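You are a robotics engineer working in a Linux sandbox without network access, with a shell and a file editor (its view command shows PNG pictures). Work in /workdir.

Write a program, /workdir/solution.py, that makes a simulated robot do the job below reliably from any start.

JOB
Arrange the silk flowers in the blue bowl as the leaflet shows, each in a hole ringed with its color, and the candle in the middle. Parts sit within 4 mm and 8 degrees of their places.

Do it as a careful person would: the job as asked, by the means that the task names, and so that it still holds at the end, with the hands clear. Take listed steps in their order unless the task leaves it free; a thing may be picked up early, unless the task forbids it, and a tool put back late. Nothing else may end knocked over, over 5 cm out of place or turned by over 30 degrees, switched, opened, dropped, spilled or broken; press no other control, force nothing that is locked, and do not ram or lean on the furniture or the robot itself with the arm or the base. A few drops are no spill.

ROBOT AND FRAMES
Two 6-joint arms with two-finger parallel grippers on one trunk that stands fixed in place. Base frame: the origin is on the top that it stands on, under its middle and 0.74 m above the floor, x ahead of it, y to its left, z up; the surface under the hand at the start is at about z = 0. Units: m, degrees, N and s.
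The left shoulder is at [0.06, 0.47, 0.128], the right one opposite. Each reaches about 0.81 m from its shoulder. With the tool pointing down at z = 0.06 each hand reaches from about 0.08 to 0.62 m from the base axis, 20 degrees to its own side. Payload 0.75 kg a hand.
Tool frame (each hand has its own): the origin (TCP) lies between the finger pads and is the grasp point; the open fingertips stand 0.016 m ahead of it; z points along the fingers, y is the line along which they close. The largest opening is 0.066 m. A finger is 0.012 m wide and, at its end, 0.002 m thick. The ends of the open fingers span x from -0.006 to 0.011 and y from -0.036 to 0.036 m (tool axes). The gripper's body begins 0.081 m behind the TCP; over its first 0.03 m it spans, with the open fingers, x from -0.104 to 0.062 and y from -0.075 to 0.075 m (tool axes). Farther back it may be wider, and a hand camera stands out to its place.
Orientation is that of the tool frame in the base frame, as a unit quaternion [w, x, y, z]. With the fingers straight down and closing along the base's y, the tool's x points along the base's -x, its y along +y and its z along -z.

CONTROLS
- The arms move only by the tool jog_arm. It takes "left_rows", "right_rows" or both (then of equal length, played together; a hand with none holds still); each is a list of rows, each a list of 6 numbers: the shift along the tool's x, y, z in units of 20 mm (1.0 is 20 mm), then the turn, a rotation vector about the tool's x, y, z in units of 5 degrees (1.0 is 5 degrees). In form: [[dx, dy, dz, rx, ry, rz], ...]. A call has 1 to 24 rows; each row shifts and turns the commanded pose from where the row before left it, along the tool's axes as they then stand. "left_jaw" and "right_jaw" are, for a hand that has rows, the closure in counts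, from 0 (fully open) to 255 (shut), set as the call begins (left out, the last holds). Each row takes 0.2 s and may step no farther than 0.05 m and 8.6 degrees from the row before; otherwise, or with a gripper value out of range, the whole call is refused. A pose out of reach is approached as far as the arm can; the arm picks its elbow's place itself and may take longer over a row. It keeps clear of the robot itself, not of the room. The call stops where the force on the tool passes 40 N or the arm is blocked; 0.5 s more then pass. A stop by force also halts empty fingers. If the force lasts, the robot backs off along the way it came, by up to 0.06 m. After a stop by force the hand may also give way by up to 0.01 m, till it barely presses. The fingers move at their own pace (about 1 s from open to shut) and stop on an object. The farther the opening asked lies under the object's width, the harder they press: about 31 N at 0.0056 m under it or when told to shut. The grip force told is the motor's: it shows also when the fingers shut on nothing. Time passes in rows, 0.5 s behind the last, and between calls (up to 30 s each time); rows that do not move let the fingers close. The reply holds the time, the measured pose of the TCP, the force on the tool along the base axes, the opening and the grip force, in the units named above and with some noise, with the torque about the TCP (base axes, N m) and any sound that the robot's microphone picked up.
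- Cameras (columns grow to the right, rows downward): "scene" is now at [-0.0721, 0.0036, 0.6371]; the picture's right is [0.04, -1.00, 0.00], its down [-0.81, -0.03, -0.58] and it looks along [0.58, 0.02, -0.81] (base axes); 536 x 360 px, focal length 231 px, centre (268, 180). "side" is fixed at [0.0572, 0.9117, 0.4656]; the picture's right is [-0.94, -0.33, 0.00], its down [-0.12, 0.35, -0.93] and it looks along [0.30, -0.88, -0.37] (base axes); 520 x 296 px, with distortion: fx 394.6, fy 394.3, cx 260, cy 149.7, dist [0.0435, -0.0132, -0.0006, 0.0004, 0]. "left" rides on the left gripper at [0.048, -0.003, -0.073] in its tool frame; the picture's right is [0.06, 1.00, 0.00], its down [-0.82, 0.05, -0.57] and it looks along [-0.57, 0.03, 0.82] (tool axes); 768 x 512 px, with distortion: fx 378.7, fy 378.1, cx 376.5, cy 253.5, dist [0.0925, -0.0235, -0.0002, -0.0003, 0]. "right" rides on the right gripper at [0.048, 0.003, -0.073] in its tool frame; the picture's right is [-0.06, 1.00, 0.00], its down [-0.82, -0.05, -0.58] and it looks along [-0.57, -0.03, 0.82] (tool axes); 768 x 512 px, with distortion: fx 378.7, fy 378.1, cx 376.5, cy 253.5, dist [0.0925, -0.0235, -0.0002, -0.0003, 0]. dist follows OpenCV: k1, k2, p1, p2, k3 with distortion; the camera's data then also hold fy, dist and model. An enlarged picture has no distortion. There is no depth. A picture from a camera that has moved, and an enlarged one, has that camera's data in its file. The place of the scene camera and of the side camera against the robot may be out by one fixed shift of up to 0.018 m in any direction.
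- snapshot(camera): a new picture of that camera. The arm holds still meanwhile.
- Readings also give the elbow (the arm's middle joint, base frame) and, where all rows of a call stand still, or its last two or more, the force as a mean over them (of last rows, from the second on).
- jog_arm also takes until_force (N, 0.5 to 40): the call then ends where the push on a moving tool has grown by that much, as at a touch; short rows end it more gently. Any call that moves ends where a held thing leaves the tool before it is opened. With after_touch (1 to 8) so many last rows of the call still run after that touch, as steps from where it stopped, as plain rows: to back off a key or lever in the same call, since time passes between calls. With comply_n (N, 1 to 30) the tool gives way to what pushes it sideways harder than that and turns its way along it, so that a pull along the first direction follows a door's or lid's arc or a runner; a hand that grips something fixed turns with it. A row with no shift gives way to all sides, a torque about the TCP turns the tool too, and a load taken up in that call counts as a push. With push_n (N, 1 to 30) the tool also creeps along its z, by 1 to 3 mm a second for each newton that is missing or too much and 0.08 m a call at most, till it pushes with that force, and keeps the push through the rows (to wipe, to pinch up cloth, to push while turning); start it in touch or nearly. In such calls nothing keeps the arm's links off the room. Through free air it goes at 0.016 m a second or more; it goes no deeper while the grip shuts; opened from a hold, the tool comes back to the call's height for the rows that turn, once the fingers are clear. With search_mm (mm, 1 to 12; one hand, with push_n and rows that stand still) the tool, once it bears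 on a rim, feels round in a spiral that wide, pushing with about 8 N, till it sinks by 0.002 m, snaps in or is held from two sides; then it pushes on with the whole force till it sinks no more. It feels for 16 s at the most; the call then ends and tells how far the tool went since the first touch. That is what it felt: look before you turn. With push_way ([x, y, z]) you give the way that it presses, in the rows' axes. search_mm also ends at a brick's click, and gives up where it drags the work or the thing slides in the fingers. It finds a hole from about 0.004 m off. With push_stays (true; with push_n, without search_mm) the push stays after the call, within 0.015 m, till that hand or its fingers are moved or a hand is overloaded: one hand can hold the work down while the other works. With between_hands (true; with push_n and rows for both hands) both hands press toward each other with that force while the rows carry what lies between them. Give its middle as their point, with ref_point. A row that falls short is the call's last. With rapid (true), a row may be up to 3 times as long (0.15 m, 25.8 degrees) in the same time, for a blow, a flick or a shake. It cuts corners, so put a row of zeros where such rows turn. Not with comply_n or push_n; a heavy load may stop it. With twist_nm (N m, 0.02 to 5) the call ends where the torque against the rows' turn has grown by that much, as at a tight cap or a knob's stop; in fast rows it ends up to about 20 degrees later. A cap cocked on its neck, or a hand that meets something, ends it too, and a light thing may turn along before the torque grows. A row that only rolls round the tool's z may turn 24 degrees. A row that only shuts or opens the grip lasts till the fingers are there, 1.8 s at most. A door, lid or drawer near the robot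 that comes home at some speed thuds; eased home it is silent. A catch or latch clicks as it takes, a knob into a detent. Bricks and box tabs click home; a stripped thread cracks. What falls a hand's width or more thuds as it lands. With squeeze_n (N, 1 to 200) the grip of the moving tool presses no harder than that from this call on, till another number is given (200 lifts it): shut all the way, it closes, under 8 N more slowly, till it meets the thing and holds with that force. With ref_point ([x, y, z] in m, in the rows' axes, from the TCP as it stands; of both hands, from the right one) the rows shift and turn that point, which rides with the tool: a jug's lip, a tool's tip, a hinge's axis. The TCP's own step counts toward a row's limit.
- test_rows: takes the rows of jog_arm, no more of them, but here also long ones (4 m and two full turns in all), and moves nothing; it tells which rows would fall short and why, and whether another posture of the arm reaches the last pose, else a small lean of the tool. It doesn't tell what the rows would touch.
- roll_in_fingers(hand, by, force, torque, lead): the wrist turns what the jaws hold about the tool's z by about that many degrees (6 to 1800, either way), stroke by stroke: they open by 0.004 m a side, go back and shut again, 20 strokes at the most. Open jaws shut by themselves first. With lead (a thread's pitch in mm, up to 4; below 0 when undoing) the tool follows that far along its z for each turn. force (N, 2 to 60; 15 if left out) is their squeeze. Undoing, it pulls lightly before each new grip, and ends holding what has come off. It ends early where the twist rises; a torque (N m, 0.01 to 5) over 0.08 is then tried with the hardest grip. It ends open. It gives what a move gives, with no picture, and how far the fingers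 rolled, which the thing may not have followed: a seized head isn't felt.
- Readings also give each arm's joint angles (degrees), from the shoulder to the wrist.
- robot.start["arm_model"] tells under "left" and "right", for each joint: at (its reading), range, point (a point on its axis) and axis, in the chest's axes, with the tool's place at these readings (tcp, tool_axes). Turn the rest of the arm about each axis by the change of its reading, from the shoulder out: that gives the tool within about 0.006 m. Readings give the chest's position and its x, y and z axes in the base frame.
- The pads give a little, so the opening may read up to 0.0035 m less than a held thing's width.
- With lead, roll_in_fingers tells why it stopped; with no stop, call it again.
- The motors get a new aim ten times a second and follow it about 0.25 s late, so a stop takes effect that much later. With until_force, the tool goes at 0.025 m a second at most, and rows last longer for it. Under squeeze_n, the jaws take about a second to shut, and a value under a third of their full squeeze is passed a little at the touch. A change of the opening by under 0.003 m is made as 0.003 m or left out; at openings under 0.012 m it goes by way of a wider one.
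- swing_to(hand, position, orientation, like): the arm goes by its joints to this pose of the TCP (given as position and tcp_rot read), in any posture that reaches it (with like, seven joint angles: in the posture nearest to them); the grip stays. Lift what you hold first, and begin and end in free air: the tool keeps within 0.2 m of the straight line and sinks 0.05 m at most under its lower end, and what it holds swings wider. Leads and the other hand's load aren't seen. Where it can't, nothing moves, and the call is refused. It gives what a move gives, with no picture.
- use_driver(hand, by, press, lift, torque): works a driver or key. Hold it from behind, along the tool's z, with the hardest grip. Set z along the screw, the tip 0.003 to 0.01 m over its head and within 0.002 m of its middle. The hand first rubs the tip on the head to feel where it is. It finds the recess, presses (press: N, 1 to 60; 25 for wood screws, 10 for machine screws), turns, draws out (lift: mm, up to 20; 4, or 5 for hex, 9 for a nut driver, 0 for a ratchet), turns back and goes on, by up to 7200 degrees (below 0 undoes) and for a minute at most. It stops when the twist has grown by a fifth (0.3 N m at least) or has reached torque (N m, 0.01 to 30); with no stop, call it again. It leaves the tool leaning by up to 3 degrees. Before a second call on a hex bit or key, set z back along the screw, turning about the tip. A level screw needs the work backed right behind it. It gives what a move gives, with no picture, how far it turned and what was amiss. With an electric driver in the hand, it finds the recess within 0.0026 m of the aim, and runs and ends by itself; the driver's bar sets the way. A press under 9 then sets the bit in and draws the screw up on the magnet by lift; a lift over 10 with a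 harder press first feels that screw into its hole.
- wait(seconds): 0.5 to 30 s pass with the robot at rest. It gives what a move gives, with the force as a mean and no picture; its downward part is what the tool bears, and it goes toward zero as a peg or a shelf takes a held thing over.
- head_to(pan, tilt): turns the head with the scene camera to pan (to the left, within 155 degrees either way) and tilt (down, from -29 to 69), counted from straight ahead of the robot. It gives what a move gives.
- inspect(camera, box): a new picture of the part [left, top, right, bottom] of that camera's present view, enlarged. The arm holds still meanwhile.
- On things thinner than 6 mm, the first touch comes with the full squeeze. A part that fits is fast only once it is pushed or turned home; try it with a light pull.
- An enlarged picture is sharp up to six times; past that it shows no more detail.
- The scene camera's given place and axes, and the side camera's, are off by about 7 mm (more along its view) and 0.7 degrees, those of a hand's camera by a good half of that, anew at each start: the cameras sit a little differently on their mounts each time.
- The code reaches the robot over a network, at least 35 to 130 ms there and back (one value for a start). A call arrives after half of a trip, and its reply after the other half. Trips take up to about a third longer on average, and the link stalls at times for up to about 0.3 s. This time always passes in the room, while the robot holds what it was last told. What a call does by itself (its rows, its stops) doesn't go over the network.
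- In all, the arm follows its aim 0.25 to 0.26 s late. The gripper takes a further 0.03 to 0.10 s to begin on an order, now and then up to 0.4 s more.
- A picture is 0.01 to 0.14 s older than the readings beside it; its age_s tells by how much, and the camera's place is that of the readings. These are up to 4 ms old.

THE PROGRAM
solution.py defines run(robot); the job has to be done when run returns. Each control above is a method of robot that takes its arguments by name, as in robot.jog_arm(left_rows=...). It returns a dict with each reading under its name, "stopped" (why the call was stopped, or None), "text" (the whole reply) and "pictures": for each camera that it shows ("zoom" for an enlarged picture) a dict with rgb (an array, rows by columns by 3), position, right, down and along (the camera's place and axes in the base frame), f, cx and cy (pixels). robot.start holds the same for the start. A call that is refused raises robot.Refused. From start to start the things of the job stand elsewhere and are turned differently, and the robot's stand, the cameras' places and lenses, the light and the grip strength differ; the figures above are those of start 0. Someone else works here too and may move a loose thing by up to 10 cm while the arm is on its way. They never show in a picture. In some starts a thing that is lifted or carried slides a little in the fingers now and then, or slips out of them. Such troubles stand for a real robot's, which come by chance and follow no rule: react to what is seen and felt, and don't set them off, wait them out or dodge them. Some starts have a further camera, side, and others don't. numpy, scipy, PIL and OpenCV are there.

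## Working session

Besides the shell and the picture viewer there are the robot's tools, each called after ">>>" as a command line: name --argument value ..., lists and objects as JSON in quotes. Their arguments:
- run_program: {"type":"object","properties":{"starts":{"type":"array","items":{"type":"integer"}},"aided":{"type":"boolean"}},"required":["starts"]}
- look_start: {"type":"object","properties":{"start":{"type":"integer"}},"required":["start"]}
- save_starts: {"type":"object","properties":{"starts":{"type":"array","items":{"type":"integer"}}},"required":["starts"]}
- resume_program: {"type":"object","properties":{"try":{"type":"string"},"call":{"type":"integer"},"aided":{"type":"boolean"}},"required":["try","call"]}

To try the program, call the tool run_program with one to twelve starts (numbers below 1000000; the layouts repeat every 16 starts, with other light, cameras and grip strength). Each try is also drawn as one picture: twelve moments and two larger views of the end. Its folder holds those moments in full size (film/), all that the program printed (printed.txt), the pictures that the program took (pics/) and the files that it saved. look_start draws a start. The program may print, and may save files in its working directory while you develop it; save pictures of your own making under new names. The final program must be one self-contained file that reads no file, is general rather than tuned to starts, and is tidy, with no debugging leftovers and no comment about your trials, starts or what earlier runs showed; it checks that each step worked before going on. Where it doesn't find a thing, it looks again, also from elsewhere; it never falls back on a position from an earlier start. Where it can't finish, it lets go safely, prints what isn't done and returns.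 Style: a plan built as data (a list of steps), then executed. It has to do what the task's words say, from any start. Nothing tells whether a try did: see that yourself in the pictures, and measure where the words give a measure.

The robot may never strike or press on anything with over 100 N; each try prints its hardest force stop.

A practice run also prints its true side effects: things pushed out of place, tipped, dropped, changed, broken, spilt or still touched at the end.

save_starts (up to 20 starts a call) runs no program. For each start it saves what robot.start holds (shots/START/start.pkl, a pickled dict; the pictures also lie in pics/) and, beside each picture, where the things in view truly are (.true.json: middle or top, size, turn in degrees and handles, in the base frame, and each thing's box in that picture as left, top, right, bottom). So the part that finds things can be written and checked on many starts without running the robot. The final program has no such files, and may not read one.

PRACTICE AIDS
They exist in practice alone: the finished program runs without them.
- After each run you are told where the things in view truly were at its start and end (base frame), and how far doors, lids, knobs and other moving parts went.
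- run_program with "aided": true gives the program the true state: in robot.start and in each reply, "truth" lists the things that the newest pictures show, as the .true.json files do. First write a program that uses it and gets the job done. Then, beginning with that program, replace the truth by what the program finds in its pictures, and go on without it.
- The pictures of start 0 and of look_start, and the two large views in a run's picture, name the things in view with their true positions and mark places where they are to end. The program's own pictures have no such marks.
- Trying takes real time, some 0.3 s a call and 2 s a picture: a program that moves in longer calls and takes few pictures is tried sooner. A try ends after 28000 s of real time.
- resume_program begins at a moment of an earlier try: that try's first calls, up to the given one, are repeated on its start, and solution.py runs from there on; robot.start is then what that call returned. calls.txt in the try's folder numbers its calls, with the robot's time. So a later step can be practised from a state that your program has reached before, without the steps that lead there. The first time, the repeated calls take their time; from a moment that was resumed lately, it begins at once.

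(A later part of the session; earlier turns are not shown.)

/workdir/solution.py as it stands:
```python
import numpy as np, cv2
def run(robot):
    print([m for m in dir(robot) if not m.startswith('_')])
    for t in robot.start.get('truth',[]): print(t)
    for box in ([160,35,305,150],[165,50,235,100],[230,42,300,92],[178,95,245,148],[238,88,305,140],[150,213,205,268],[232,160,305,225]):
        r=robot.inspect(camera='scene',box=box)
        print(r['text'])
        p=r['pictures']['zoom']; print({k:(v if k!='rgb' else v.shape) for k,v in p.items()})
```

>>> run_program --starts '[12]' --aided true

```text
start 12: the program ran to its end; ended at 0 s after 7 calls; force stops 0; side effects: none; picture: runs/003_start12/film.png
truly, at the start (base frame, m): footed bowl middle [0.244, -0.073, 0.036], turned -161.0 degrees; flower frog middle [0.168, 0.201, 0.027], turned 118.0 degrees; white silk chrysanthemum middle [0.467, -0.165, 0.016], turned -143.0 degrees; red silk rose middle [0.292, -0.559, 0.013], turned 82.0 degrees; white silk chrysanthemum middle [0.461, 0.224, 0.016], turned 94.0 degrees; red silk rose middle [0.072, -0.296, 0.013], turned 1.0 degrees; white silk chrysanthemum middle [0.365, 0.09, 0.016], turned -108.0 degrees; red silk rose middle [0.461, -0.265, 0.013], turned -132.0 degrees; yellow silk tulip middle [0.432, -0.447, 0.011], turned -37.0 degrees; yellow silk tulip middle [0.389, -0.095, 0.011], turned -73.0 degrees; yellow silk tulip middle [0.669, -0.519, 0.011], turned -153.0 degrees; taper candle middle [0.38, 0.318, 0.102], turned -90.0 degrees; stem holder middle [0.37, -0.33, 0.018], turned -90.0 degrees; stem holder middle [0.26, -0.33, 0.018], turned -90.0 degrees; stem holder middle [0.38, 0.25, 0.018], turned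 -90.0 degrees
truly, at the end (base frame, m): footed bowl middle [0.244, -0.073, 0.036], turned -161.0 degrees; flower frog middle [0.168, 0.201, 0.027], turned 118.0 degrees; white silk chrysanthemum middle [0.467, -0.165, 0.016], turned -143.0 degrees; red silk rose middle [0.292, -0.559, 0.013], turned 82.0 degrees; white silk chrysanthemum middle [0.461, 0.224, 0.016], turned 94.0 degrees; red silk rose middle [0.072, -0.296, 0.013], turned 1.0 degrees; white silk chrysanthemum middle [0.365, 0.09, 0.016], turned -108.0 degrees; red silk rose middle [0.461, -0.265, 0.013], turned -132.0 degrees; yellow silk tulip middle [0.432, -0.447, 0.011], turned -37.0 degrees; yellow silk tulip middle [0.389, -0.095, 0.011], turned -73.0 degrees; yellow silk tulip middle [0.669, -0.519, 0.011], turned -153.0 degrees; taper candle middle [0.38, 0.318, 0.102], turned -90.0 degrees; stem holder middle [0.37, -0.33, 0.018], turned -90.0 degrees; stem holder middle [0.26, -0.33, 0.018], turned -90.0 degrees; stem holder middle [0.38, 0.25, 0.018], turned -90.0 degrees
 -0.33, 0.018], 'size': [0.204, 0.064, 0.035], 'yaw': -90.0, 'tilt': 0, 'foot_top_z': [0.0, 0.035]}
{'name': 'stem holder', 'centre': [0.26, -0.33, 0.018], 'size': [0.272, 0.064, 0.035], 'yaw': -90.0, 'tilt': 0, 'foot_top_z': [0.0, 0.035]}
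{'name': 'stem holder', 'centre': [0.38, 0.25, 0.018], 'size': [0.204, 0.064, 0.035], 'yaw': -90.0, 'tilt': 0, 'foot_top_z': [0.0, 0.035]}
3.13 times; it has an f, cx and cy of its own
{'position': array([-0.0781, -0.0158,  0.6324]), 'right': array([-0.189, -0.982,  0.   ]), 'down': array([-0.8286,  0.1595, -0.5366]), 'along': array([ 0.527 , -0.1014, -0.8438]), 'f': 695.1, 'cx': 379.1, 'cy': 453.9, 'age_s': 0.035, 'rgb': (360, 536, 3)}
7.20 times; it has an f, cx and cy of its own
{'position': array([-0.0781, -0.0158,  0.6324]), 'right': array([-0.189, -0.982,  0.   ]), 'down': array([-0.8286,  0.1595, -0.5366]), 'along': array([ 0.527 , -0.1014, -0.8438]), 'f': 1598.8, 'cx': 757.6, 'cy': 936.0, 'age_s': 0.052, 'rgb': (360, 536, 3)}
7.20 times; it has an f, cx and cy of its own
{'position': array([-0.0781, -0.0158,  0.6324]), 'right': array([-0.189, -0.982,  0.   ]), 'down': array([-0.8286,  0.1595, -0.5366]), 'along': array([ 0.527 , -0.1014, -0.8438]), 'f': 1598.8, 'cx': 289.6, 'cy': 993.6, 'age_s': 0.045, 'rgb': (360, 536, 3)}
6.79 times; it has an f, cx and cy of its own
{'position': array([-0.0781, -0.0158,  0.6324]), 'right': array([-0.189, -0.982,  0.   ]), 'down': array([-0.8286,  0.1595, -0.5366]), 'along': array([ 0.527 , -0.1014, -0.8438]), 'f': 1508.3, 'cx': 651.8, 'cy': 577.4, 'age_s': 0.038, 'rgb': (360, 536, 3)}
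6.92 times; it has an f, cx and cy of its own
{'position': array([-0.0781, -0.0158,  0.6324]), 'right': array([-0.189, -0.982,  0.   ]), 'down': array([-0.8286,  0.1595, -0.5366]), 'along': array([ 0.527 , -0.1014, -0.8438]), 'f': 1537.3, 'cx': 243.8, 'cy': 636.9, 'age_s': 0.031, 'rgb': (360, 536, 3)}
6.54 times; it has an f, cx and cy of its own
{'position': array([-0.0781, -0.0158,  0.6324]), 'right': array([-0.189, -0.982,  0.   ]), 'down': array([-0.8286,  0.1595, -0.5366]), 'along': array([ 0.527 , -0.1014, -0.8438]), 'f': 1453.4, 'cx': 860.4, 'cy': -216.0, 'age_s': 0.047, 'rgb': (360, 536, 3)}
5.54 times; it has an f, cx and cy of its own
{'position': array([-0.0781, -0.0158,  0.6324]), 'right': array([-0.189, -0.982,  0.   ]), 'down': array([-0.8286,  0.1595, -0.5366]), 'along': array([ 0.527 , -0.1014, -0.8438]), 'f': 1229.8, 'cx': 265.2, 'cy': 110.8, 'age_s': 0.041, 'rgb': (360, 536, 3)}
```

```bash
cd /workdir; ls runs/003_start12 runs/003_start12/pics; head -c 600 runs/003_start12/printed.txt; cat runs/003_start12/calls.txt; python3 - <<'E'
import cv2,glob,numpy as np
f=sorted(glob.glob('/workdir/runs/003_start12/pics/*zoom*.png')); print(f)
ims=[cv2.imread(x) for x in f[1:7]]
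cv2.imwrite('/tmp/a.png',np.vstack([np.hstack(ims[k:k+2]) for k in range(0,6,2)]))
E
```

```text
runs/003_start12:
calls.txt
film
film.png
pics
printed.txt
solution.py

runs/003_start12/pics:
000_left.json
000_left.png
000_right.json
000_right.png
000_scene.json
000_scene.png
000_side.json
000_side.png
001_zoom.json
001_zoom.png
002_zoom.json
002_zoom.png
003_zoom.json
003_zoom.png
004_zoom.json
004_zoom.png
005_zoom.json
005_zoom.png
006_zoom.json
006_zoom.png
007_zoom.json
007_zoom.png
['Refused', 'start']
{'name': 'footed bowl', 'centre': [0.244, -0.073, 0.036], 'size': [0.166, 0.166, 0.071], 'yaw': -161.0, 'tilt': 0, 'foot_top_z': [0.0, 0.071]}
{'name': 'flower frog', 'centre': [0.168, 0.201, 0.027], 'size': [0.111, 0.111, 0.054], 'yaw': 118.0, 'tilt': 0, 'foot_top_z': [0.0, 0.054]}
{'name': 'white silk chrysanthemum', 'centre': [0.467, -0.165, 0.016], 'size': [0.049, 0.05, 0.119], 'yaw': -143.0, 'tilt': 78, 'foot_top_z': [-0.021, 0.052]}
{'name': 'red silk rose', 'centre': [0.292, -0.559, 0.013], 'size': [0.049, 0.05, 0.12], 'yaw': 82.0, 'tilt': 79, 'foot_top_z': [-0.033,1 0.1 s inspect
2 0.1 s inspect
3 0.2 s inspect
4 0.3 s inspect
5 0.3 s inspect
6 0.4 s inspect
7 0.4 s inspect
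['/workdir/runs/003_start12/pics/001_zoom.png', '/workdir/runs/003_start12/pics/002_zoom.png', '/workdir/runs/003_start12/pics/003_zoom.png', '/workdir/runs/003_start12/pics/004_zoom.png', '/workdir/runs/003_start12/pics/005_zoom.png', '/workdir/runs/003_start12/pics/006_zoom.png', '/workdir/runs/003_start12/pics/007_zoom.png']
```

View /tmp/a.png

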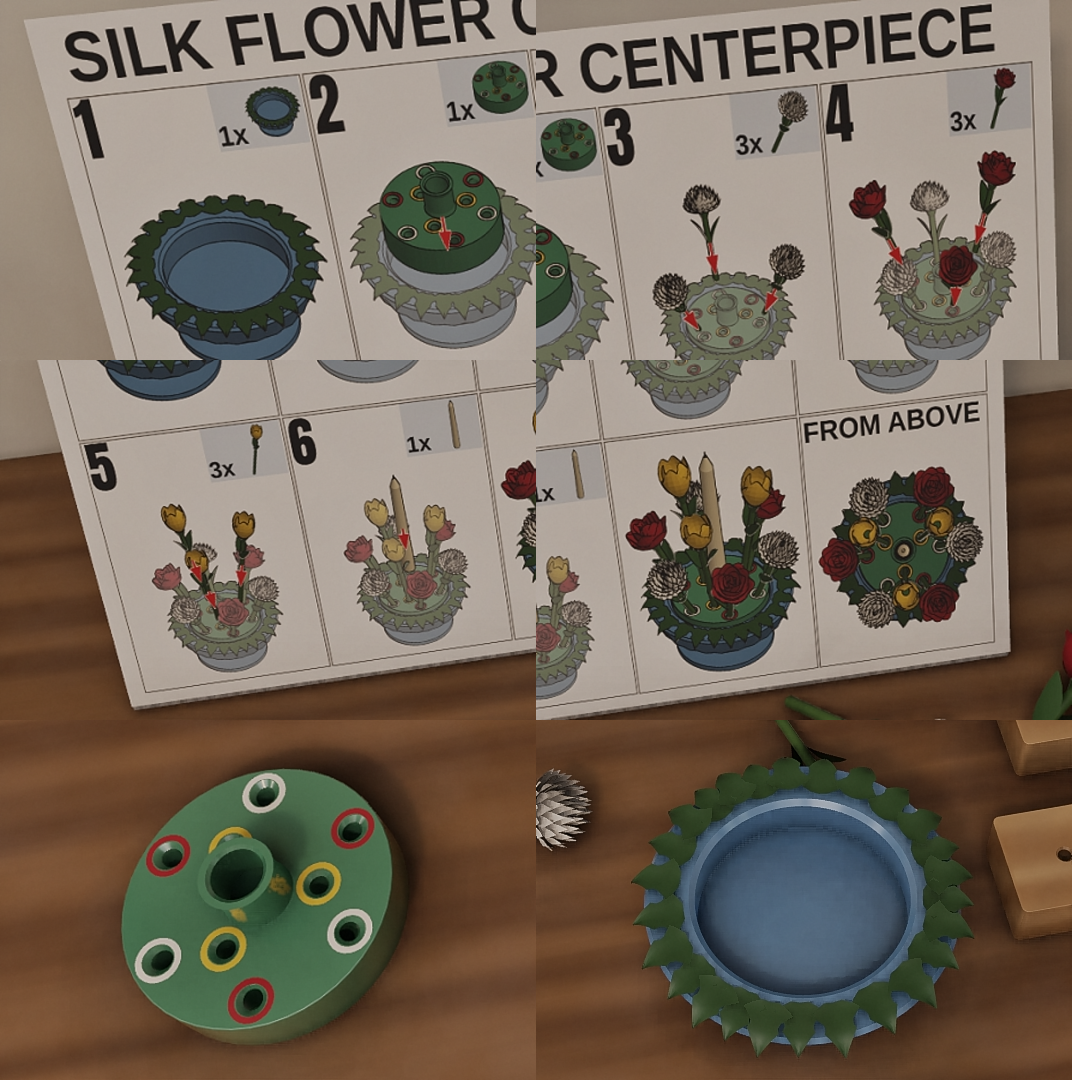

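```bash
mkdir -p /workdir/dev && cd /workdir/dev && cat > kin0.py <<'E'
import numpy as np, pickle, time, cv2
from scipy.spatial.transform import Rotation as Rot
SIGN={'left':-1.,'right':1.}
SH={'left':np.array([0.06,0.47,0.128]),'right':np.array([0.06,-0.47,0.128])}
LU=np.hypot(0.3,0.06); AU=np.arctan2(0.06,0.3); LF=0.3; LT=0.1997
LIM=np.radians([[-175,175],[-104,70],[2,178],[-175,175],[-105,126],[-175,175]])
def rz(a): c,s=np.cos(a),np.sin(a); return np.array([[c,-s,0],[s,c,0],[0,0,1.]])
def ry(a): c,s=np.cos(a),np.sin(a); return np.array([[c,0,s],[0,1.,0],[-s,0,c]])
def rx(a): c,s=np.cos(a),np.sin(a); return np.array([[1.,0,0],[0,c,-s],[0,s,c]])
def pose(R,p): T=np.eye(4); T[:3,:3]=R; T[:3,3]=p; return T
def unit(v): v=np.asarray(v,float); return v/np.linalg.norm(v)
def fk(h,q):
    s=SIGN[h]; R1=rz(s*q[0]); e=SH[h]+R1@ry(q[1]+AU)@[0,0,LU]; R3=R1@ry(q[1]+q[2]); w=e+R3@[0,0,LF]
    R=R3@rz(s*q[3])@ry(q[4])@rz(s*q[5]); return pose(R,w+R[:,2]*LT)
def ik(h,T):
    s=SIGN[h]; w=T[:3,3]-T[:3,2]*LT-SH[h]; a=np.arctan2(w[1],w[0]); r=np.hypot(w[0],w[1]); d=np.linalg.norm(w)
    c=(d*d-LU*LU-LF*LF)/(2*LU*LF)
    if abs(c)>1: return []
    b=np.arccos(c); up=np.arctan2(r,w[2])-np.arctan2(LF*np.sin(b),LU+LF*np.cos(b))
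    q2=up-AU; q3=b+AU; M=(rz(a)@ry(q2+q3)).T@T[:3,:3]; out=[]
    for k in (1,-1):
        q5=k*np.arccos(np.clip(M[2,2],-1,1)); q4=np.arctan2(k*M[1,2],k*M[0,2]); q6=np.arctan2(k*M[2,1],-k*M[2,0])
        q=np.array([s*a,q2,q3,s*q4,q5,s*q6])
        if np.all(q>LIM[:,0]) and np.all(q<LIM[:,1]): out.append(q)
    return out
def rpose(r,h): w,x,y,z=r[h+'_tcp_rot']; return pose(Rot.from_quat([x,y,z,w]).as_matrix(),r[h+'_position'])
def rq(r,h): return np.radians(np.delete(r[h+'_joint angles'],2))
def aim(p,z,x):
    z=unit(z); x=unit(np.asarray(x,float)-np.dot(x,z)*z); return pose(np.c_[x,np.cross(z,x),z],p)
def rows_between(A,B,step=0.04,turn=8.0,nmin=1):
    rv=Rot.from_matrix(A[:3,:3].T@B[:3,:3]).as_rotvec(); d=B[:3,3]-A[:3,3]
    n=max(nmin,int(np.ceil(np.linalg.norm(d)/step)),int(np.ceil(np.degrees(np.linalg.norm(rv))/turn)))
    R=A[:3,:3]; dR=Rot.from_rotvec(rv/n).as_matrix(); rows=[]
    for i in range(n):
        rows.append([float(v) for v in np.r_[R.T@d/n/0.02,np.degrees(rv)/n/5]]); R=R@dR
    return rows
def diff(A,B): return np.round((B[:3,3]-A[:3,3])*1000,1),np.round(np.degrees(Rot.from_matrix(B[:3,:3]@A[:3,:3].T).as_rotvec()),2)
class Bot:
    def __init__(s,robot):
        s.r=robot; s.last=robot.start; s.cmd={h:rpose(robot.start,h) for h in SIGN}; s.log=[]
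    def go(s,h,T,step=0.04,turn=8.0,nmin=1,**kw):
        rows=rows_between(s.cmd[h],T,step,turn,nmin)
        while rows:
            t=time.time(); s.last=s.r.jog_arm(**{h+'_rows':rows[:24]},**kw); rows=rows[24:]
            if s.last['stopped']: print('STOP',s.last['stopped'])
        s.cmd[h]=T.copy(); print(h,'err',*diff(T,rpose(s.last,h)),'F',s.last[h+'_force'],'w',s.last[h+'_gripper_width'],'t',s.last['time_s'],'pics',list(s.last.get('pictures',{})),round(time.time()-t,1))
        return s.last
    def snap(s,cam,tag='',box=None):
        t=time.time()
        r=s.r.snapshot(camera=cam) if box is None else s.r.inspect(camera=cam,box=[int(b) for b in box])
        p=r['pictures'][cam if box is None else 'zoom']
        s.log.append(dict(tag=tag,cam=cam,box=box,pic=p,state={k:v for k,v in s.last.items() if k not in('pictures','text')},truth=r.get('truth'),keys=list(r)))
        print('pic',cam,tag,round(time.time()-t,1)); return p
    def save(s): pickle.dump(s.log,open('log.pkl','wb'))
E
python3 - <<'E'
import sys; sys.path.insert(0,'/workdir/dev')
from kin0 import *
for s in (0,1,12,15):
    st=pickle.load(open(f'/workdir/shots/{s}/start.pkl','rb'))
    for h in SIGN:
        print(diff(fk(h,rq(st,h)),rpose(st,h)), np.degrees(ik(h,rpose(st,h))).round(1), st[h+'_joint angles'])
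E
cat > exp1.py <<'E'
def run(robot):
    b=Bot(robot)
    # right hand looks at the left gripper from several sides
    r=b.go('left',aim([0.25,0.08,0.2],[0,0,-1],[-1,0,0])); print(r['text'])
    b.go('right',aim([0.25,-0.14,0.33],[0,1,-0.8],[0,-1,-1]))
    b.snap('right','side open'); b.snap('left','open')
    b.go('left',b.cmd['left'],nmin=6,left_jaw=230)
    b.snap('right','side shut'); b.snap('left','shut')
    b.go('left',aim([0.25,0.08,0.2],[0,0,-1],[0,-1,0]))
    b.snap('right','front shut')
    b.go('left',aim([0.25,0.08,0.2],[0,0,-1],[0,1,0.]) @ pose(rz(0),[0,0,0]) if False else aim([0.25,0.08,0.2],[0,0,-1],[-1,0,0]))
    b.go('left',aim([0.25,0.08,0.2],[0,0,-1],[0,1,0]))
    b.snap('right','back shut')
    b.go('left',aim([0.25,0.08,0.2],[0,0,-1],[-1,0,0]),left_jaw=0)
    # small steps
    T=b.cmd['left'].copy()
    for d in [(1,0,0)]*5+[(-1,0,0)]*8+[(0,1,0)]*5+[(0,-1,0)]*6+[(0,0,1)]*6+[(0,0,-1)]*8:
        T[:3,3]+=np.array(d)*0.002
        print(d,end=' '); r=b.go('left',T); print('      ',r['left_position'],r['left_joint angles'])
    b.save()
E
cat kin0.py exp1.py > ../solution.py
```

```text
(array([-0.1,  0.2, -0.2]), array([-0.03, -0.09,  0.07])) [[51.2 13.1 70.6  0.  97.5 50.9]] [51.2, 13.2, 0.0, 70.4, 0.1, 97.7, 50.8]
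(array([ 0.1, -0.7, -0. ]), array([-0.11, -0.04, -0.05])) [[51.6 14.8 68.1  0.  98.5 51.1]] [51.6, 14.9, 0.0, 68.0, 0.1, 98.5, 51.1]
(array([-0.4, -0.1, -0.2]), array([-0.  ,  0.01, -0.03])) [[ 38.3  -1.   81.3   0.  101.   38.1]] [38.3, -0.9, 0.0, 81.2, 0.0, 101.0, 38.1]
(array([-0.4, -0.2,  0.3]), array([-0.02, -0.02, -0.07])) [[5.540e+01 3.910e+01 2.800e+01 1.000e-01 1.142e+02 5.490e+01]] [55.4, 39.2, 0.0, 27.9, 0.1, 114.2, 54.8]
(array([-0.1, -0.2,  0.1]), array([ 0.01, -0.05,  0.11])) [[ -0.3  -2.8  82.1  -0.  101.8  -0.2]] [-0.3, -2.7, 0.0, 82.1, 0.0, 101.8, -0.3]
(array([-0.3, -0.2, -0.1]), array([ 0.  , -0.05, -0.06])) [[ 7.200e+00 -4.500e+00  8.280e+01 -1.000e-01  1.027e+02  7.000e+00]] [7.2, -4.4, 0.0, 82.7, -0.1, 102.8, 7.0]
(array([-0.3,  0.2, -0. ]), array([ 0.05, -0.11, -0.04])) [[ 16.6 -13.2  82.8  -0.2 111.4  16.6]] [16.6, -13.1, 0.0, 82.7, -0.1, 111.5, 16.6]
(array([-0.4,  0.2, -0.1]), array([-0.02,  0.05, -0.06])) [[ 0.1 -3.8 99.4 -0.1 85.5 -0.2]] [0.1, -3.7, 0.0, 99.3, -0.1, 85.5, -0.3]
```

>>> run_program --starts '[0]' --aided true

```text
start 0: the program ran to its end; ended at 48 s after 51 calls; force stops 0; side effects: none; picture: runs/004_start0/film.png
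truly, at the start (base frame, m): footed bowl middle [0.421, 0.144, 0.036], turned -83.0 degrees; flower frog middle [0.254, 0.382, 0.027], turned -116.0 degrees; white silk chrysanthemum middle [0.331, -0.287, 0.016], turned -130.0 degrees; red silk rose middle [0.256, -0.058, 0.013], turned -177.0 degrees; white silk chrysanthemum middle [0.519, 0.317, 0.016], turned -89.0 degrees; red silk rose middle [0.125, 0.104, 0.013], turned -104.0 degrees; white silk chrysanthemum middle [0.424, 0.289, 0.016], turned -112.0 degrees; red silk rose middle [0.504, -0.25, 0.013], turned 39.0 degrees; yellow silk tulip middle [0.521, -0.104, 0.011], turned -178.0 degrees; yellow silk tulip middle [0.418, -0.296, 0.011], turned 93.0 degrees; yellow silk tulip middle [0.234, -0.248, 0.011], turned -156.0 degrees; taper candle middle [0.434, 0.517, 0.102], turned -83.0 degrees; stem holder middle [0.31, -0.13, 0.018], turned -90.0 degrees; stem holder middle [0.42, -0.13, 0.018], turned -90.0 degrees; centerpiece leaflet middle [0.673, 0.18, 0.133], turned -87.0 degrees; stem holder middle [0.442, 0.45, 0.018], turned -83.0 degrees
truly, at the end (base frame, m): footed bowl middle [0.421, 0.144, 0.036], turned -83.0 degrees; flower frog middle [0.254, 0.382, 0.027], turned -116.0 degrees; white silk chrysanthemum middle [0.331, -0.287, 0.016], turned -130.0 degrees; red silk rose middle [0.256, -0.058, 0.013], turned -177.0 degrees; white silk chrysanthemum middle [0.519, 0.317, 0.016], turned -89.0 degrees; red silk rose middle [0.125, 0.104, 0.013], turned -104.0 degrees; white silk chrysanthemum middle [0.424, 0.289, 0.016], turned -112.0 degrees; red silk rose middle [0.504, -0.25, 0.013], turned 39.0 degrees; yellow silk tulip middle [0.521, -0.104, 0.011], turned -178.0 degrees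; yellow silk tulip middle [0.418, -0.296, 0.011], turned 93.0 degrees; yellow silk tulip middle [0.234, -0.248, 0.011], turned -156.0 degrees; taper candle middle [0.434, 0.517, 0.102], turned -83.0 degrees; stem holder middle [0.31, -0.13, 0.018], turned -90.0 degrees; stem holder middle [0.42, -0.13, 0.018], turned -90.0 degrees
[64.6, 14.1, 0.0, 76.8, -0.3, 89.0, 64.6]
(0, 0, 1) left err [1.4 2.9 0.6] [ 0.11 -0.34  0.  ] F [-1.8, 3.5, -1.9] w 0.0659 t 38.5 pics [] 0.4
       [0.2454, 0.0809, 0.2026] [64.7, 14.1, 0.0, 76.4, -0.3, 89.5, 64.6]
(0, 0, 1) left err [1.  2.8 0.2] [ 0.11 -0.34  0.  ] F [-0.8, 4.1, -1.8] w 0.0659 t 39.2 pics [] 0.4
       [0.245, 0.0808, 0.2042] [64.7, 14.1, 0.0, 76.0, -0.3, 89.9, 64.7]
(0, 0, 1) left err [ 0.7  3.1 -1.4] [ 0.23 -0.34  0.  ] F [-0.7, 3.1, -0.7] w 0.0659 t 40.0 pics [] 0.4
       [0.2447, 0.0811, 0.2046] [64.7, 14.1, 0.0, 75.9, -0.3, 90.1, 64.7]
(0, 0, 1) left err [ 0.8  2.8 -0.4] [ 0.11 -0.34  0.  ] F [-0.3, 3.0, -0.9] w 0.0659 t 40.8 pics [] 0.4
       [0.2448, 0.0808, 0.2076] [64.8, 14.1, 0.0, 75.4, -0.3, 90.6, 64.7]
(0, 0, 1) left err [ 0.4  3.2 -1. ] [ 0.23 -0.34  0.  ] F [-2.0, 2.8, -0.9] w 0.0659 t 41.5 pics [] 0.5
       [0.2444, 0.0812, 0.209] [64.8, 14.1, 0.0, 75.1, -0.3, 90.9, 64.7]
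(0, 0, 1) left err [0.7 2.6 0.5] [ 0.11 -0.34  0.  ] F [-2.1, 2.8, -2.9] w 0.0659 t 42.3 pics [] 0.4
       [0.2447, 0.0806, 0.2125] [64.8, 14.1, 0.0, 74.4, -0.3, 91.5, 64.7]
(0, 0, -1) left err [1.2 1.6 2.4] [-0.23 -0.46  0.  ] F [0.6, -0.5, 0.2] w 0.0659 t 43.0 pics [] 0.4
       [0.2452, 0.0796, 0.2124] [64.8, 14.1, 0.0, 74.4, -0.3, 91.2, 64.7]
(0, 0, -1) left err [1.4 0.9 4.6] [-0.34 -0.57  0.  ] F [0.0, -0.3, 1.3] w 0.0659 t 43.8 pics [] 0.4
       [0.2454, 0.0789, 0.2126] [64.8, 14.1, 0.0, 74.4, -0.3, 90.9, 64.7]
(0, 0, -1) left err [1.6 0.3 4.8] [-0.46 -0.57  0.  ] F [0.7, -0.3, 1.3] w 0.0659 t 44.6 pics [] 0.4
       [0.2456, 0.0783, 0.2108] [64.8, 14.1, 0.0, 74.7, -0.3, 90.4, 64.7]
(0, 0, -1) left err [1.8 0.1 5. ] [-0.57 -0.69  0.  ] F [0.1, -0.8, 1.5] w 0.0659 t 45.3 pics [] 0.4
       [0.2458, 0.0781, 0.209] [64.8, 14.1, 0.0, 75.0, -0.3, 90.0, 64.8]
(0, 0, -1) left err [1.4 0.3 4.2] [-0.46 -0.57  0.  ] F [0.5, -0.4, 1.6] w 0.0659 t 46.1 pics [] 0.5
       [0.2454, 0.0783, 0.2062] [64.8, 14.1, 0.0, 75.6, -0.3, 89.7, 64.8]
(0, 0, -1) left err [1.4 0.3 4.8] [-0.46 -0.57  0.  ] F [1.1, -0.8, 1.3] w 0.0659 t 46.9 pics [] 0.6
       [0.2454, 0.0783, 0.2048] [64.8, 14.1, 0.0, 75.9, -0.3, 89.3, 64.8]
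(0, 0, -1) left err [ 1.5 -0.1  4. ] [-0.46 -0.57  0.  ] F [0.9, -0.7, 1.6] w 0.0659 t 47.6 pics [] 0.5
       [0.2455, 0.0779, 0.202] [64.8, 14.1, 0.0, 76.4, -0.3, 88.8, 64.8]
(0, 0, -1) left err [1.4 0.3 4.1] [-0.46 -0.57  0.  ] F [0.4, -1.2, 0.9] w 0.0659 t 48.4 pics [] 0.5
       [0.2454, 0.0783, 0.2001] [64.8, 14.2, 0.0, 76.7, -0.3, 88.5, 64.8]
```

```bash
cd /workdir/runs/004_start0; ls . pics; head -90 printed.txt | grep -v "^(0, 0" | cut -c1-200 | awk 'NR<=45 || NR%2==0' ; python3 - <<'E'
import pickle,cv2,numpy as np
L=pickle.load(open('log.pkl','rb'))
print(L[0]['keys'])
ims=[cv2.cvtColor(l['pic']['rgb'],cv2.COLOR_RGB2BGR) for l in L]
ims=[np.clip((i/255.)**0.6*255,0,255).astype(np.uint8) for i in ims]
cv2.imwrite('/tmp/a.png',np.vstack([np.hstack(ims[k:k+2]) for k in range(0,6,2)]))
E
```

```text
.:
calls.txt
film
film.png
log.pkl
pics
printed.txt
solution.py

pics:
000_left.json
000_left.png
000_right.json
000_right.png
000_scene.json
000_scene.png
000_side.json
000_side.png
003_right.json
003_right.png
004_left.json
004_left.png
007_right.json
007_right.png
008_left.json
008_left.png
010_right.json
010_right.png
014_right.json
014_right.png
left err [2.1 2.2 6.1] [-0.46 -0.46 -0.23] F [0.1, 0.3, 1.0] w 0.0659 t 1.2 pics [] 0.7
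time_s: 1.2
left_position: [0.2521, 0.0822, 0.2061]
left_tcp_rot: [0.004, 0.002, 1.0, -0.004]
left_force: [0.1, 0.3, 1.0]
left_wrist_torque: [0.03, 0.02, -0.05]
left_gripper_width: 0.0659
left_gripper_force: 0.2
left_joint angles: [63.7, 14.0, 0.0, 75.8, -0.1, 89.6, 63.4]
left_elbow: [0.118, 0.3531, 0.4048]
right_position: [0.3256, -0.1351, 0.2399]
right_tcp_rot: [-0.008, -0.004, 1.0, -0.01]
right_force: [1.0, 0.6, 0.8]
right_wrist_torque: [0.01, 0.03, 0.01]
right_gripper_width: 0.0659
right_gripper_force: 0.3
right_joint angles: [51.6, 14.9, 0.0, 68.0, 0.0, 98.5, 51.1]
right_elbow: [0.1439, -0.3649, 0.4029]
left joints allow a turn about the tool's z of: [230.0, -110.0]
chest position: [0.0, 0.0, 0.128]
chest axes: [[1.0, 0.0, 0.0], [0.0, 1.0, 0.0], [0.0, 0.0, 1.0]]
head pan, tilt: [2.3, 54.4]
right err [ 0.2 -0.3 -0.8] [ 0.05  0.07 -0.33] F [1.0, 1.9, 1.5] w 0.0659 t 4.4 pics [] 1.8
pic right side open 1.2
pic left open 0.9
left err [2.5 3.1 3.5] [-0.11 -0.34 -0.23] F [-1.0, -0.3, 1.0] w 0.0057 t 7.1 pics [] 1.4
pic right side shut 0.9
pic left shut 0.8
left err [0.8 1.5 2.6] [-0.24 -0.41 -0.49] F [-0.4, 0.7, 0.2] w 0.0057 t 10.3 pics [] 1.8
pic right front shut 0.8
left err [-0.1  1.3  2. ] [ 0.   -0.23  0.46] F [-1.5, 1.9, -0.9] w 0.0057 t 13.4 pics [] 1.7
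left err [-0.5  1.8  0.9] [ 0.41 -0.08  0.65] F [-2.7, 3.1, -1.2] w 0.0057 t 16.3 pics [] 1.9
pic right back shut 0.9
left err [0.5 0.7 0.8] [ 0.11 -0.46 -0.34] F [0.8, -0.5, 0.5] w 0.0659 t 19.4 pics [] 1.9
(1, 0, 0) left err [-1.5  0.6  0.8] [ 0.   -0.46 -0.34] F [-0.9, 1.6, -1.4] w 0.0659 t 20.1 pics [] 0.7
       [0.2505, 0.0806, 0.2008] [64.1, 14.6, 0.0, 75.9, -0.3, 89.4, 63.8]
(1, 0, 0) left err [-2.5  1.2  1. ] [ 0.   -0.46 -0.11] F [-1.2, 1.9, -1.2] w 0.0659 t 20.9 pics [] 0.5
       [0.2515, 0.0812, 0.201] [63.9, 14.6, 0.0, 75.9, -0.3, 89.4, 63.8]
(1, 0, 0) left err [-3.   1.6  0.5] [ 0.11 -0.34  0.11] F [-1.7, 3.2, -2.1] w 0.0659 t 21.7 pics [] 0.5
       [0.253, 0.0816, 0.2005] [63.7, 14.7, 0.0, 75.9, -0.3, 89.4, 63.8]
(1, 0, 0) left err [-3.8  1.2  0.6] [ 0.23 -0.34  0.11] F [-2.3, 3.3, -1.6] w 0.0659 t 22.4 pics [] 0.5
       [0.2542, 0.0812, 0.2006] [63.6, 14.9, 0.0, 75.6, -0.3, 89.6, 63.7]
(1, 0, 0) left err [-2.9  1.6  1. ] [ 0.11 -0.34  0.11] F [-1.8, 3.2, -1.9] w 0.0659 t 23.2 pics [] 0.5
       [0.2571, 0.0816, 0.201] [63.2, 15.0, 0.0, 75.3, -0.3, 89.7, 63.3]
(-1, 0, 0) left err [-0.8  1.5  0.9] [ 0.11 -0.34  0.11] F [-1.7, 2.8, -1.3] w 0.0659 t 23.9 pics [] 0.5
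       [0.2572, 0.0815, 0.2009] [63.2, 15.1, 0.0, 75.2, -0.3, 89.7, 63.3]
       [0.2573, 0.0813, 0.2009] [63.2, 15.1, 0.0, 75.2, -0.3, 89.6, 63.3]
       [0.2564, 0.0806, 0.2008] [63.4, 15.1, 0.0, 75.2, -0.3, 89.5, 63.3]
       [0.2546, 0.0797, 0.2009] [63.7, 15.1, 0.0, 75.3, -0.3, 89.5, 63.6]
       [0.2528, 0.08, 0.1986] [63.8, 15.1, 0.0, 75.7, -0.3, 89.4, 63.7]
       [0.2498, 0.0789, 0.1976] [64.3, 15.0, 0.0, 75.9, -0.3, 89.3, 64.2]
       [0.2481, 0.0789, 0.1963] [64.5, 15.0, 0.0, 76.2, -0.3, 89.2, 64.4]
       [0.2464, 0.0788, 0.1952] [64.7, 15.0, 0.0, 76.5, -0.3, 89.0, 64.6]
       [0.2456, 0.0801, 0.1963] [64.7, 14.6, 0.0, 76.8, -0.3, 89.0, 64.6]
       [0.2447, 0.0819, 0.1956] [64.7, 14.2, 0.0, 77.5, -0.3, 88.7, 64.6]
       [0.2439, 0.0838, 0.1955] [64.7, 13.7, 0.0, 78.1, -0.3, 88.5, 64.6]
       [0.2432, 0.0853, 0.1961] [64.7, 13.4, 0.0, 78.5, -0.3, 88.5, 64.6]
       [0.2426, 0.0875, 0.1955] [64.6, 13.0, 0.0, 79.2, -0.3, 88.2, 64.6]
       [0.2426, 0.0877, 0.1955] [64.6, 13.0, 0.0, 79.3, -0.3, 88.2, 64.6]
       [0.2424, 0.0881, 0.1957] [64.6, 13.0, 0.0, 79.2, -0.3, 88.3, 64.6]
       [0.2432, 0.0864, 0.1988] [64.6, 13.0, 0.0, 78.7, -0.3, 88.4, 64.6]
       [0.244, 0.0849, 0.1995] [64.6, 13.2, 0.0, 78.2, -0.3, 88.5, 64.6]
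       [0.2447, 0.0835, 0.2007] [64.6, 13.6, 0.0, 77.5, -0.3, 88.9, 64.6]
       [0.2458, 0.0811, 0.2003] [64.6, 14.1, 0.0, 76.8, -0.3, 89.0, 64.6]
       [0.245, 0.0808, 0.2042] [64.7, 14.1, 0.0, 76.0, -0.3, 89.9, 64.7]
       [0.2448, 0.0808, 0.2076] [64.8, 14.1, 0.0, 75.4, -0.3, 90.6, 64.7]
['stopped', 'text', 'taken', 'truth', 'pictures']
```

View /tmp/a.png

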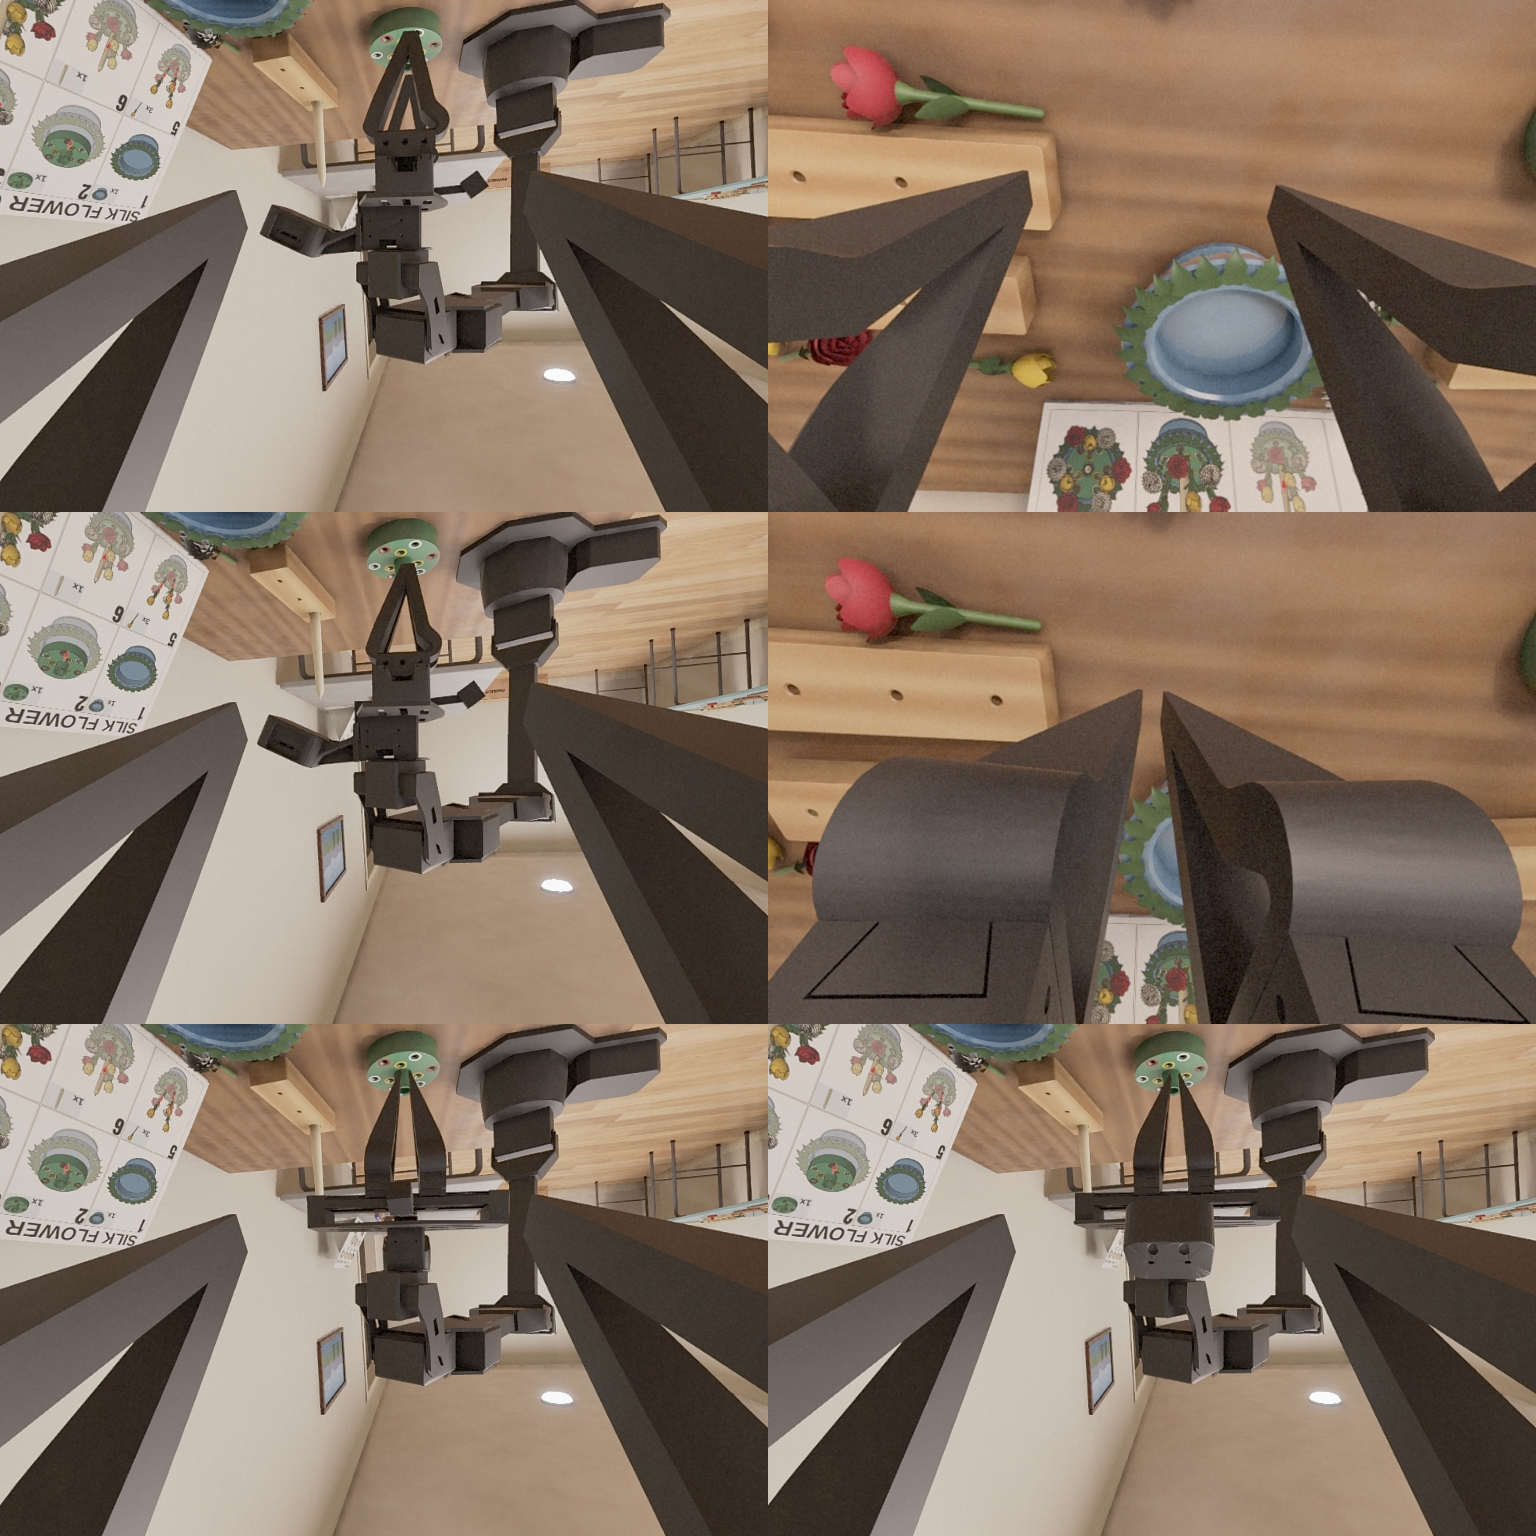

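```bash
cd /workdir/dev && cat >> kin0.py <<'E'
def campose(p): 
    R=np.c_[p['right'],p['down'],p['along']]; return pose(Rot.from_matrix(R).as_matrix(),p['position'])
def jrows(h,qa,qb,A):
    n=1
    while True:
        Ts=[fk(h,qa+(qb-qa)*k/n) for k in range(n+1)]
        if all(np.linalg.norm(a[:3,3]-b[:3,3])<0.045 and Rot.from_matrix(a[:3,:3].T@b[:3,:3]).magnitude()<np.radians(8.2) for a,b in zip(Ts,Ts[1:])): break
        n+=1
    rows=[]
    for T in Ts[1:]:
        rows+=rows_between(A,T,0.049,8.5); A=T
    return rows
def jgo(b,h,qb,**kw):
    qa=min(ik(h,b.cmd[h]),key=lambda q:np.abs(q-rq(b.last,h)).max())
    rows=jrows(h,qa,qb,b.cmd[h])
    while rows:
        b.last=b.r.jog_arm(**{h+'_rows':rows[:24]},**kw); rows=rows[24:]
        if b.last['stopped']: print('STOP',b.last['stopped'])
    b.cmd[h]=fk(h,qb); print(h,'q',np.degrees(qb).round(0),'dq',np.degrees(rq(b.last,h)-qb).round(1),'err',*diff(b.cmd[h],rpose(b.last,h)))
def project(p,X):
    T=campose(p); c=(np.atleast_2d(X)-T[:3,3])@T[:3,:3]; x=c[:,:2]/c[:,2:]; r2=(x**2).sum(1,keepdims=True)
    d=p.get('dist',np.zeros(5)); x=x*(1+d[0]*r2+d[1]*r2*r2)
    return x*[p['f'],p.get('fy',p['f'])]+[p['cx'],p['cy']]
BODY=np.array([[0,0,0.016],[-0.11,0.03,-0.1],[-0.11,-0.03,-0.1],[0.065,0,-0.08],[0,0.075,-0.085],[0,-0.075,-0.085],[0,0,-0.2]])
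E
cat > exp2.py <<'E'
def run(robot):
    b=Bot(robot); rng=np.random.default_rng(1)
    truth=robot.start['truth']; get=lambda n:[np.array(t['centre']) for t in truth if n in t['name']]
    frog=get('frog')[0]; candle=get('candle')[0]
    Tc={h:np.linalg.inv(rpose(robot.start,h))@campose(robot.start['pictures'][h]) for h in SIGN}
    def ok(h,q,zmin=0.11):
        T=fk(h,q); P=BODY@T[:3,:3].T+T[:3,3]
        return P[:,2].min()>zmin and P[:,0].max()<0.52 and np.hypot(P[:,0],P[:,1]).min()>0.1 and all(p[2]>0.24 or np.linalg.norm(p[:2]-candle[:2])>0.1 for p in P) and q[4]>0.3
    park={h:np.radians([0,-25,85,0,100,0]) for h in SIGN}
    for h in SIGN: jgo(b,h,park[h])
    b.snap('scene','all')
    u=project(robot.start['pictures']['scene'],frog)[0]; b.snap('scene','frog',[u[0]-42,u[1]-28,u[0]+42,u[1]+28])
    for h in SIGN:
        q=park[h]; n=0
        while n<20:
            el=rng.uniform(0.55,1.5); az=rng.uniform(-np.pi,np.pi); d=rng.uniform(0.17,0.33)
            v=np.array([np.cos(el)*np.cos(az),np.cos(el)*np.sin(az),np.sin(el)])
            C=aim(frog+v*d,-v,rng.normal(size=3))@pose(rx(-0.3),[0,0,0])
            s=[x for x in ik(h,C@np.linalg.inv(Tc[h])) if ok(h,x) and all(ok(h,q+(x-q)*t,0.09) for t in np.linspace(0,1,12)) and np.abs(x-q).max()<2.6]
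            if not s: continue
            q=s[0]; jgo(b,h,q); b.snap(h,'cal'); n+=1
        jgo(b,h,(q+park[h])/2*[0,1,1,1,1,1]+[q[0],-0.2,0,0,0,0]); jgo(b,h,park[h])
    b.save()
E
cat kin0.py exp2.py > ../solution.py
```

```text
(no output)
```

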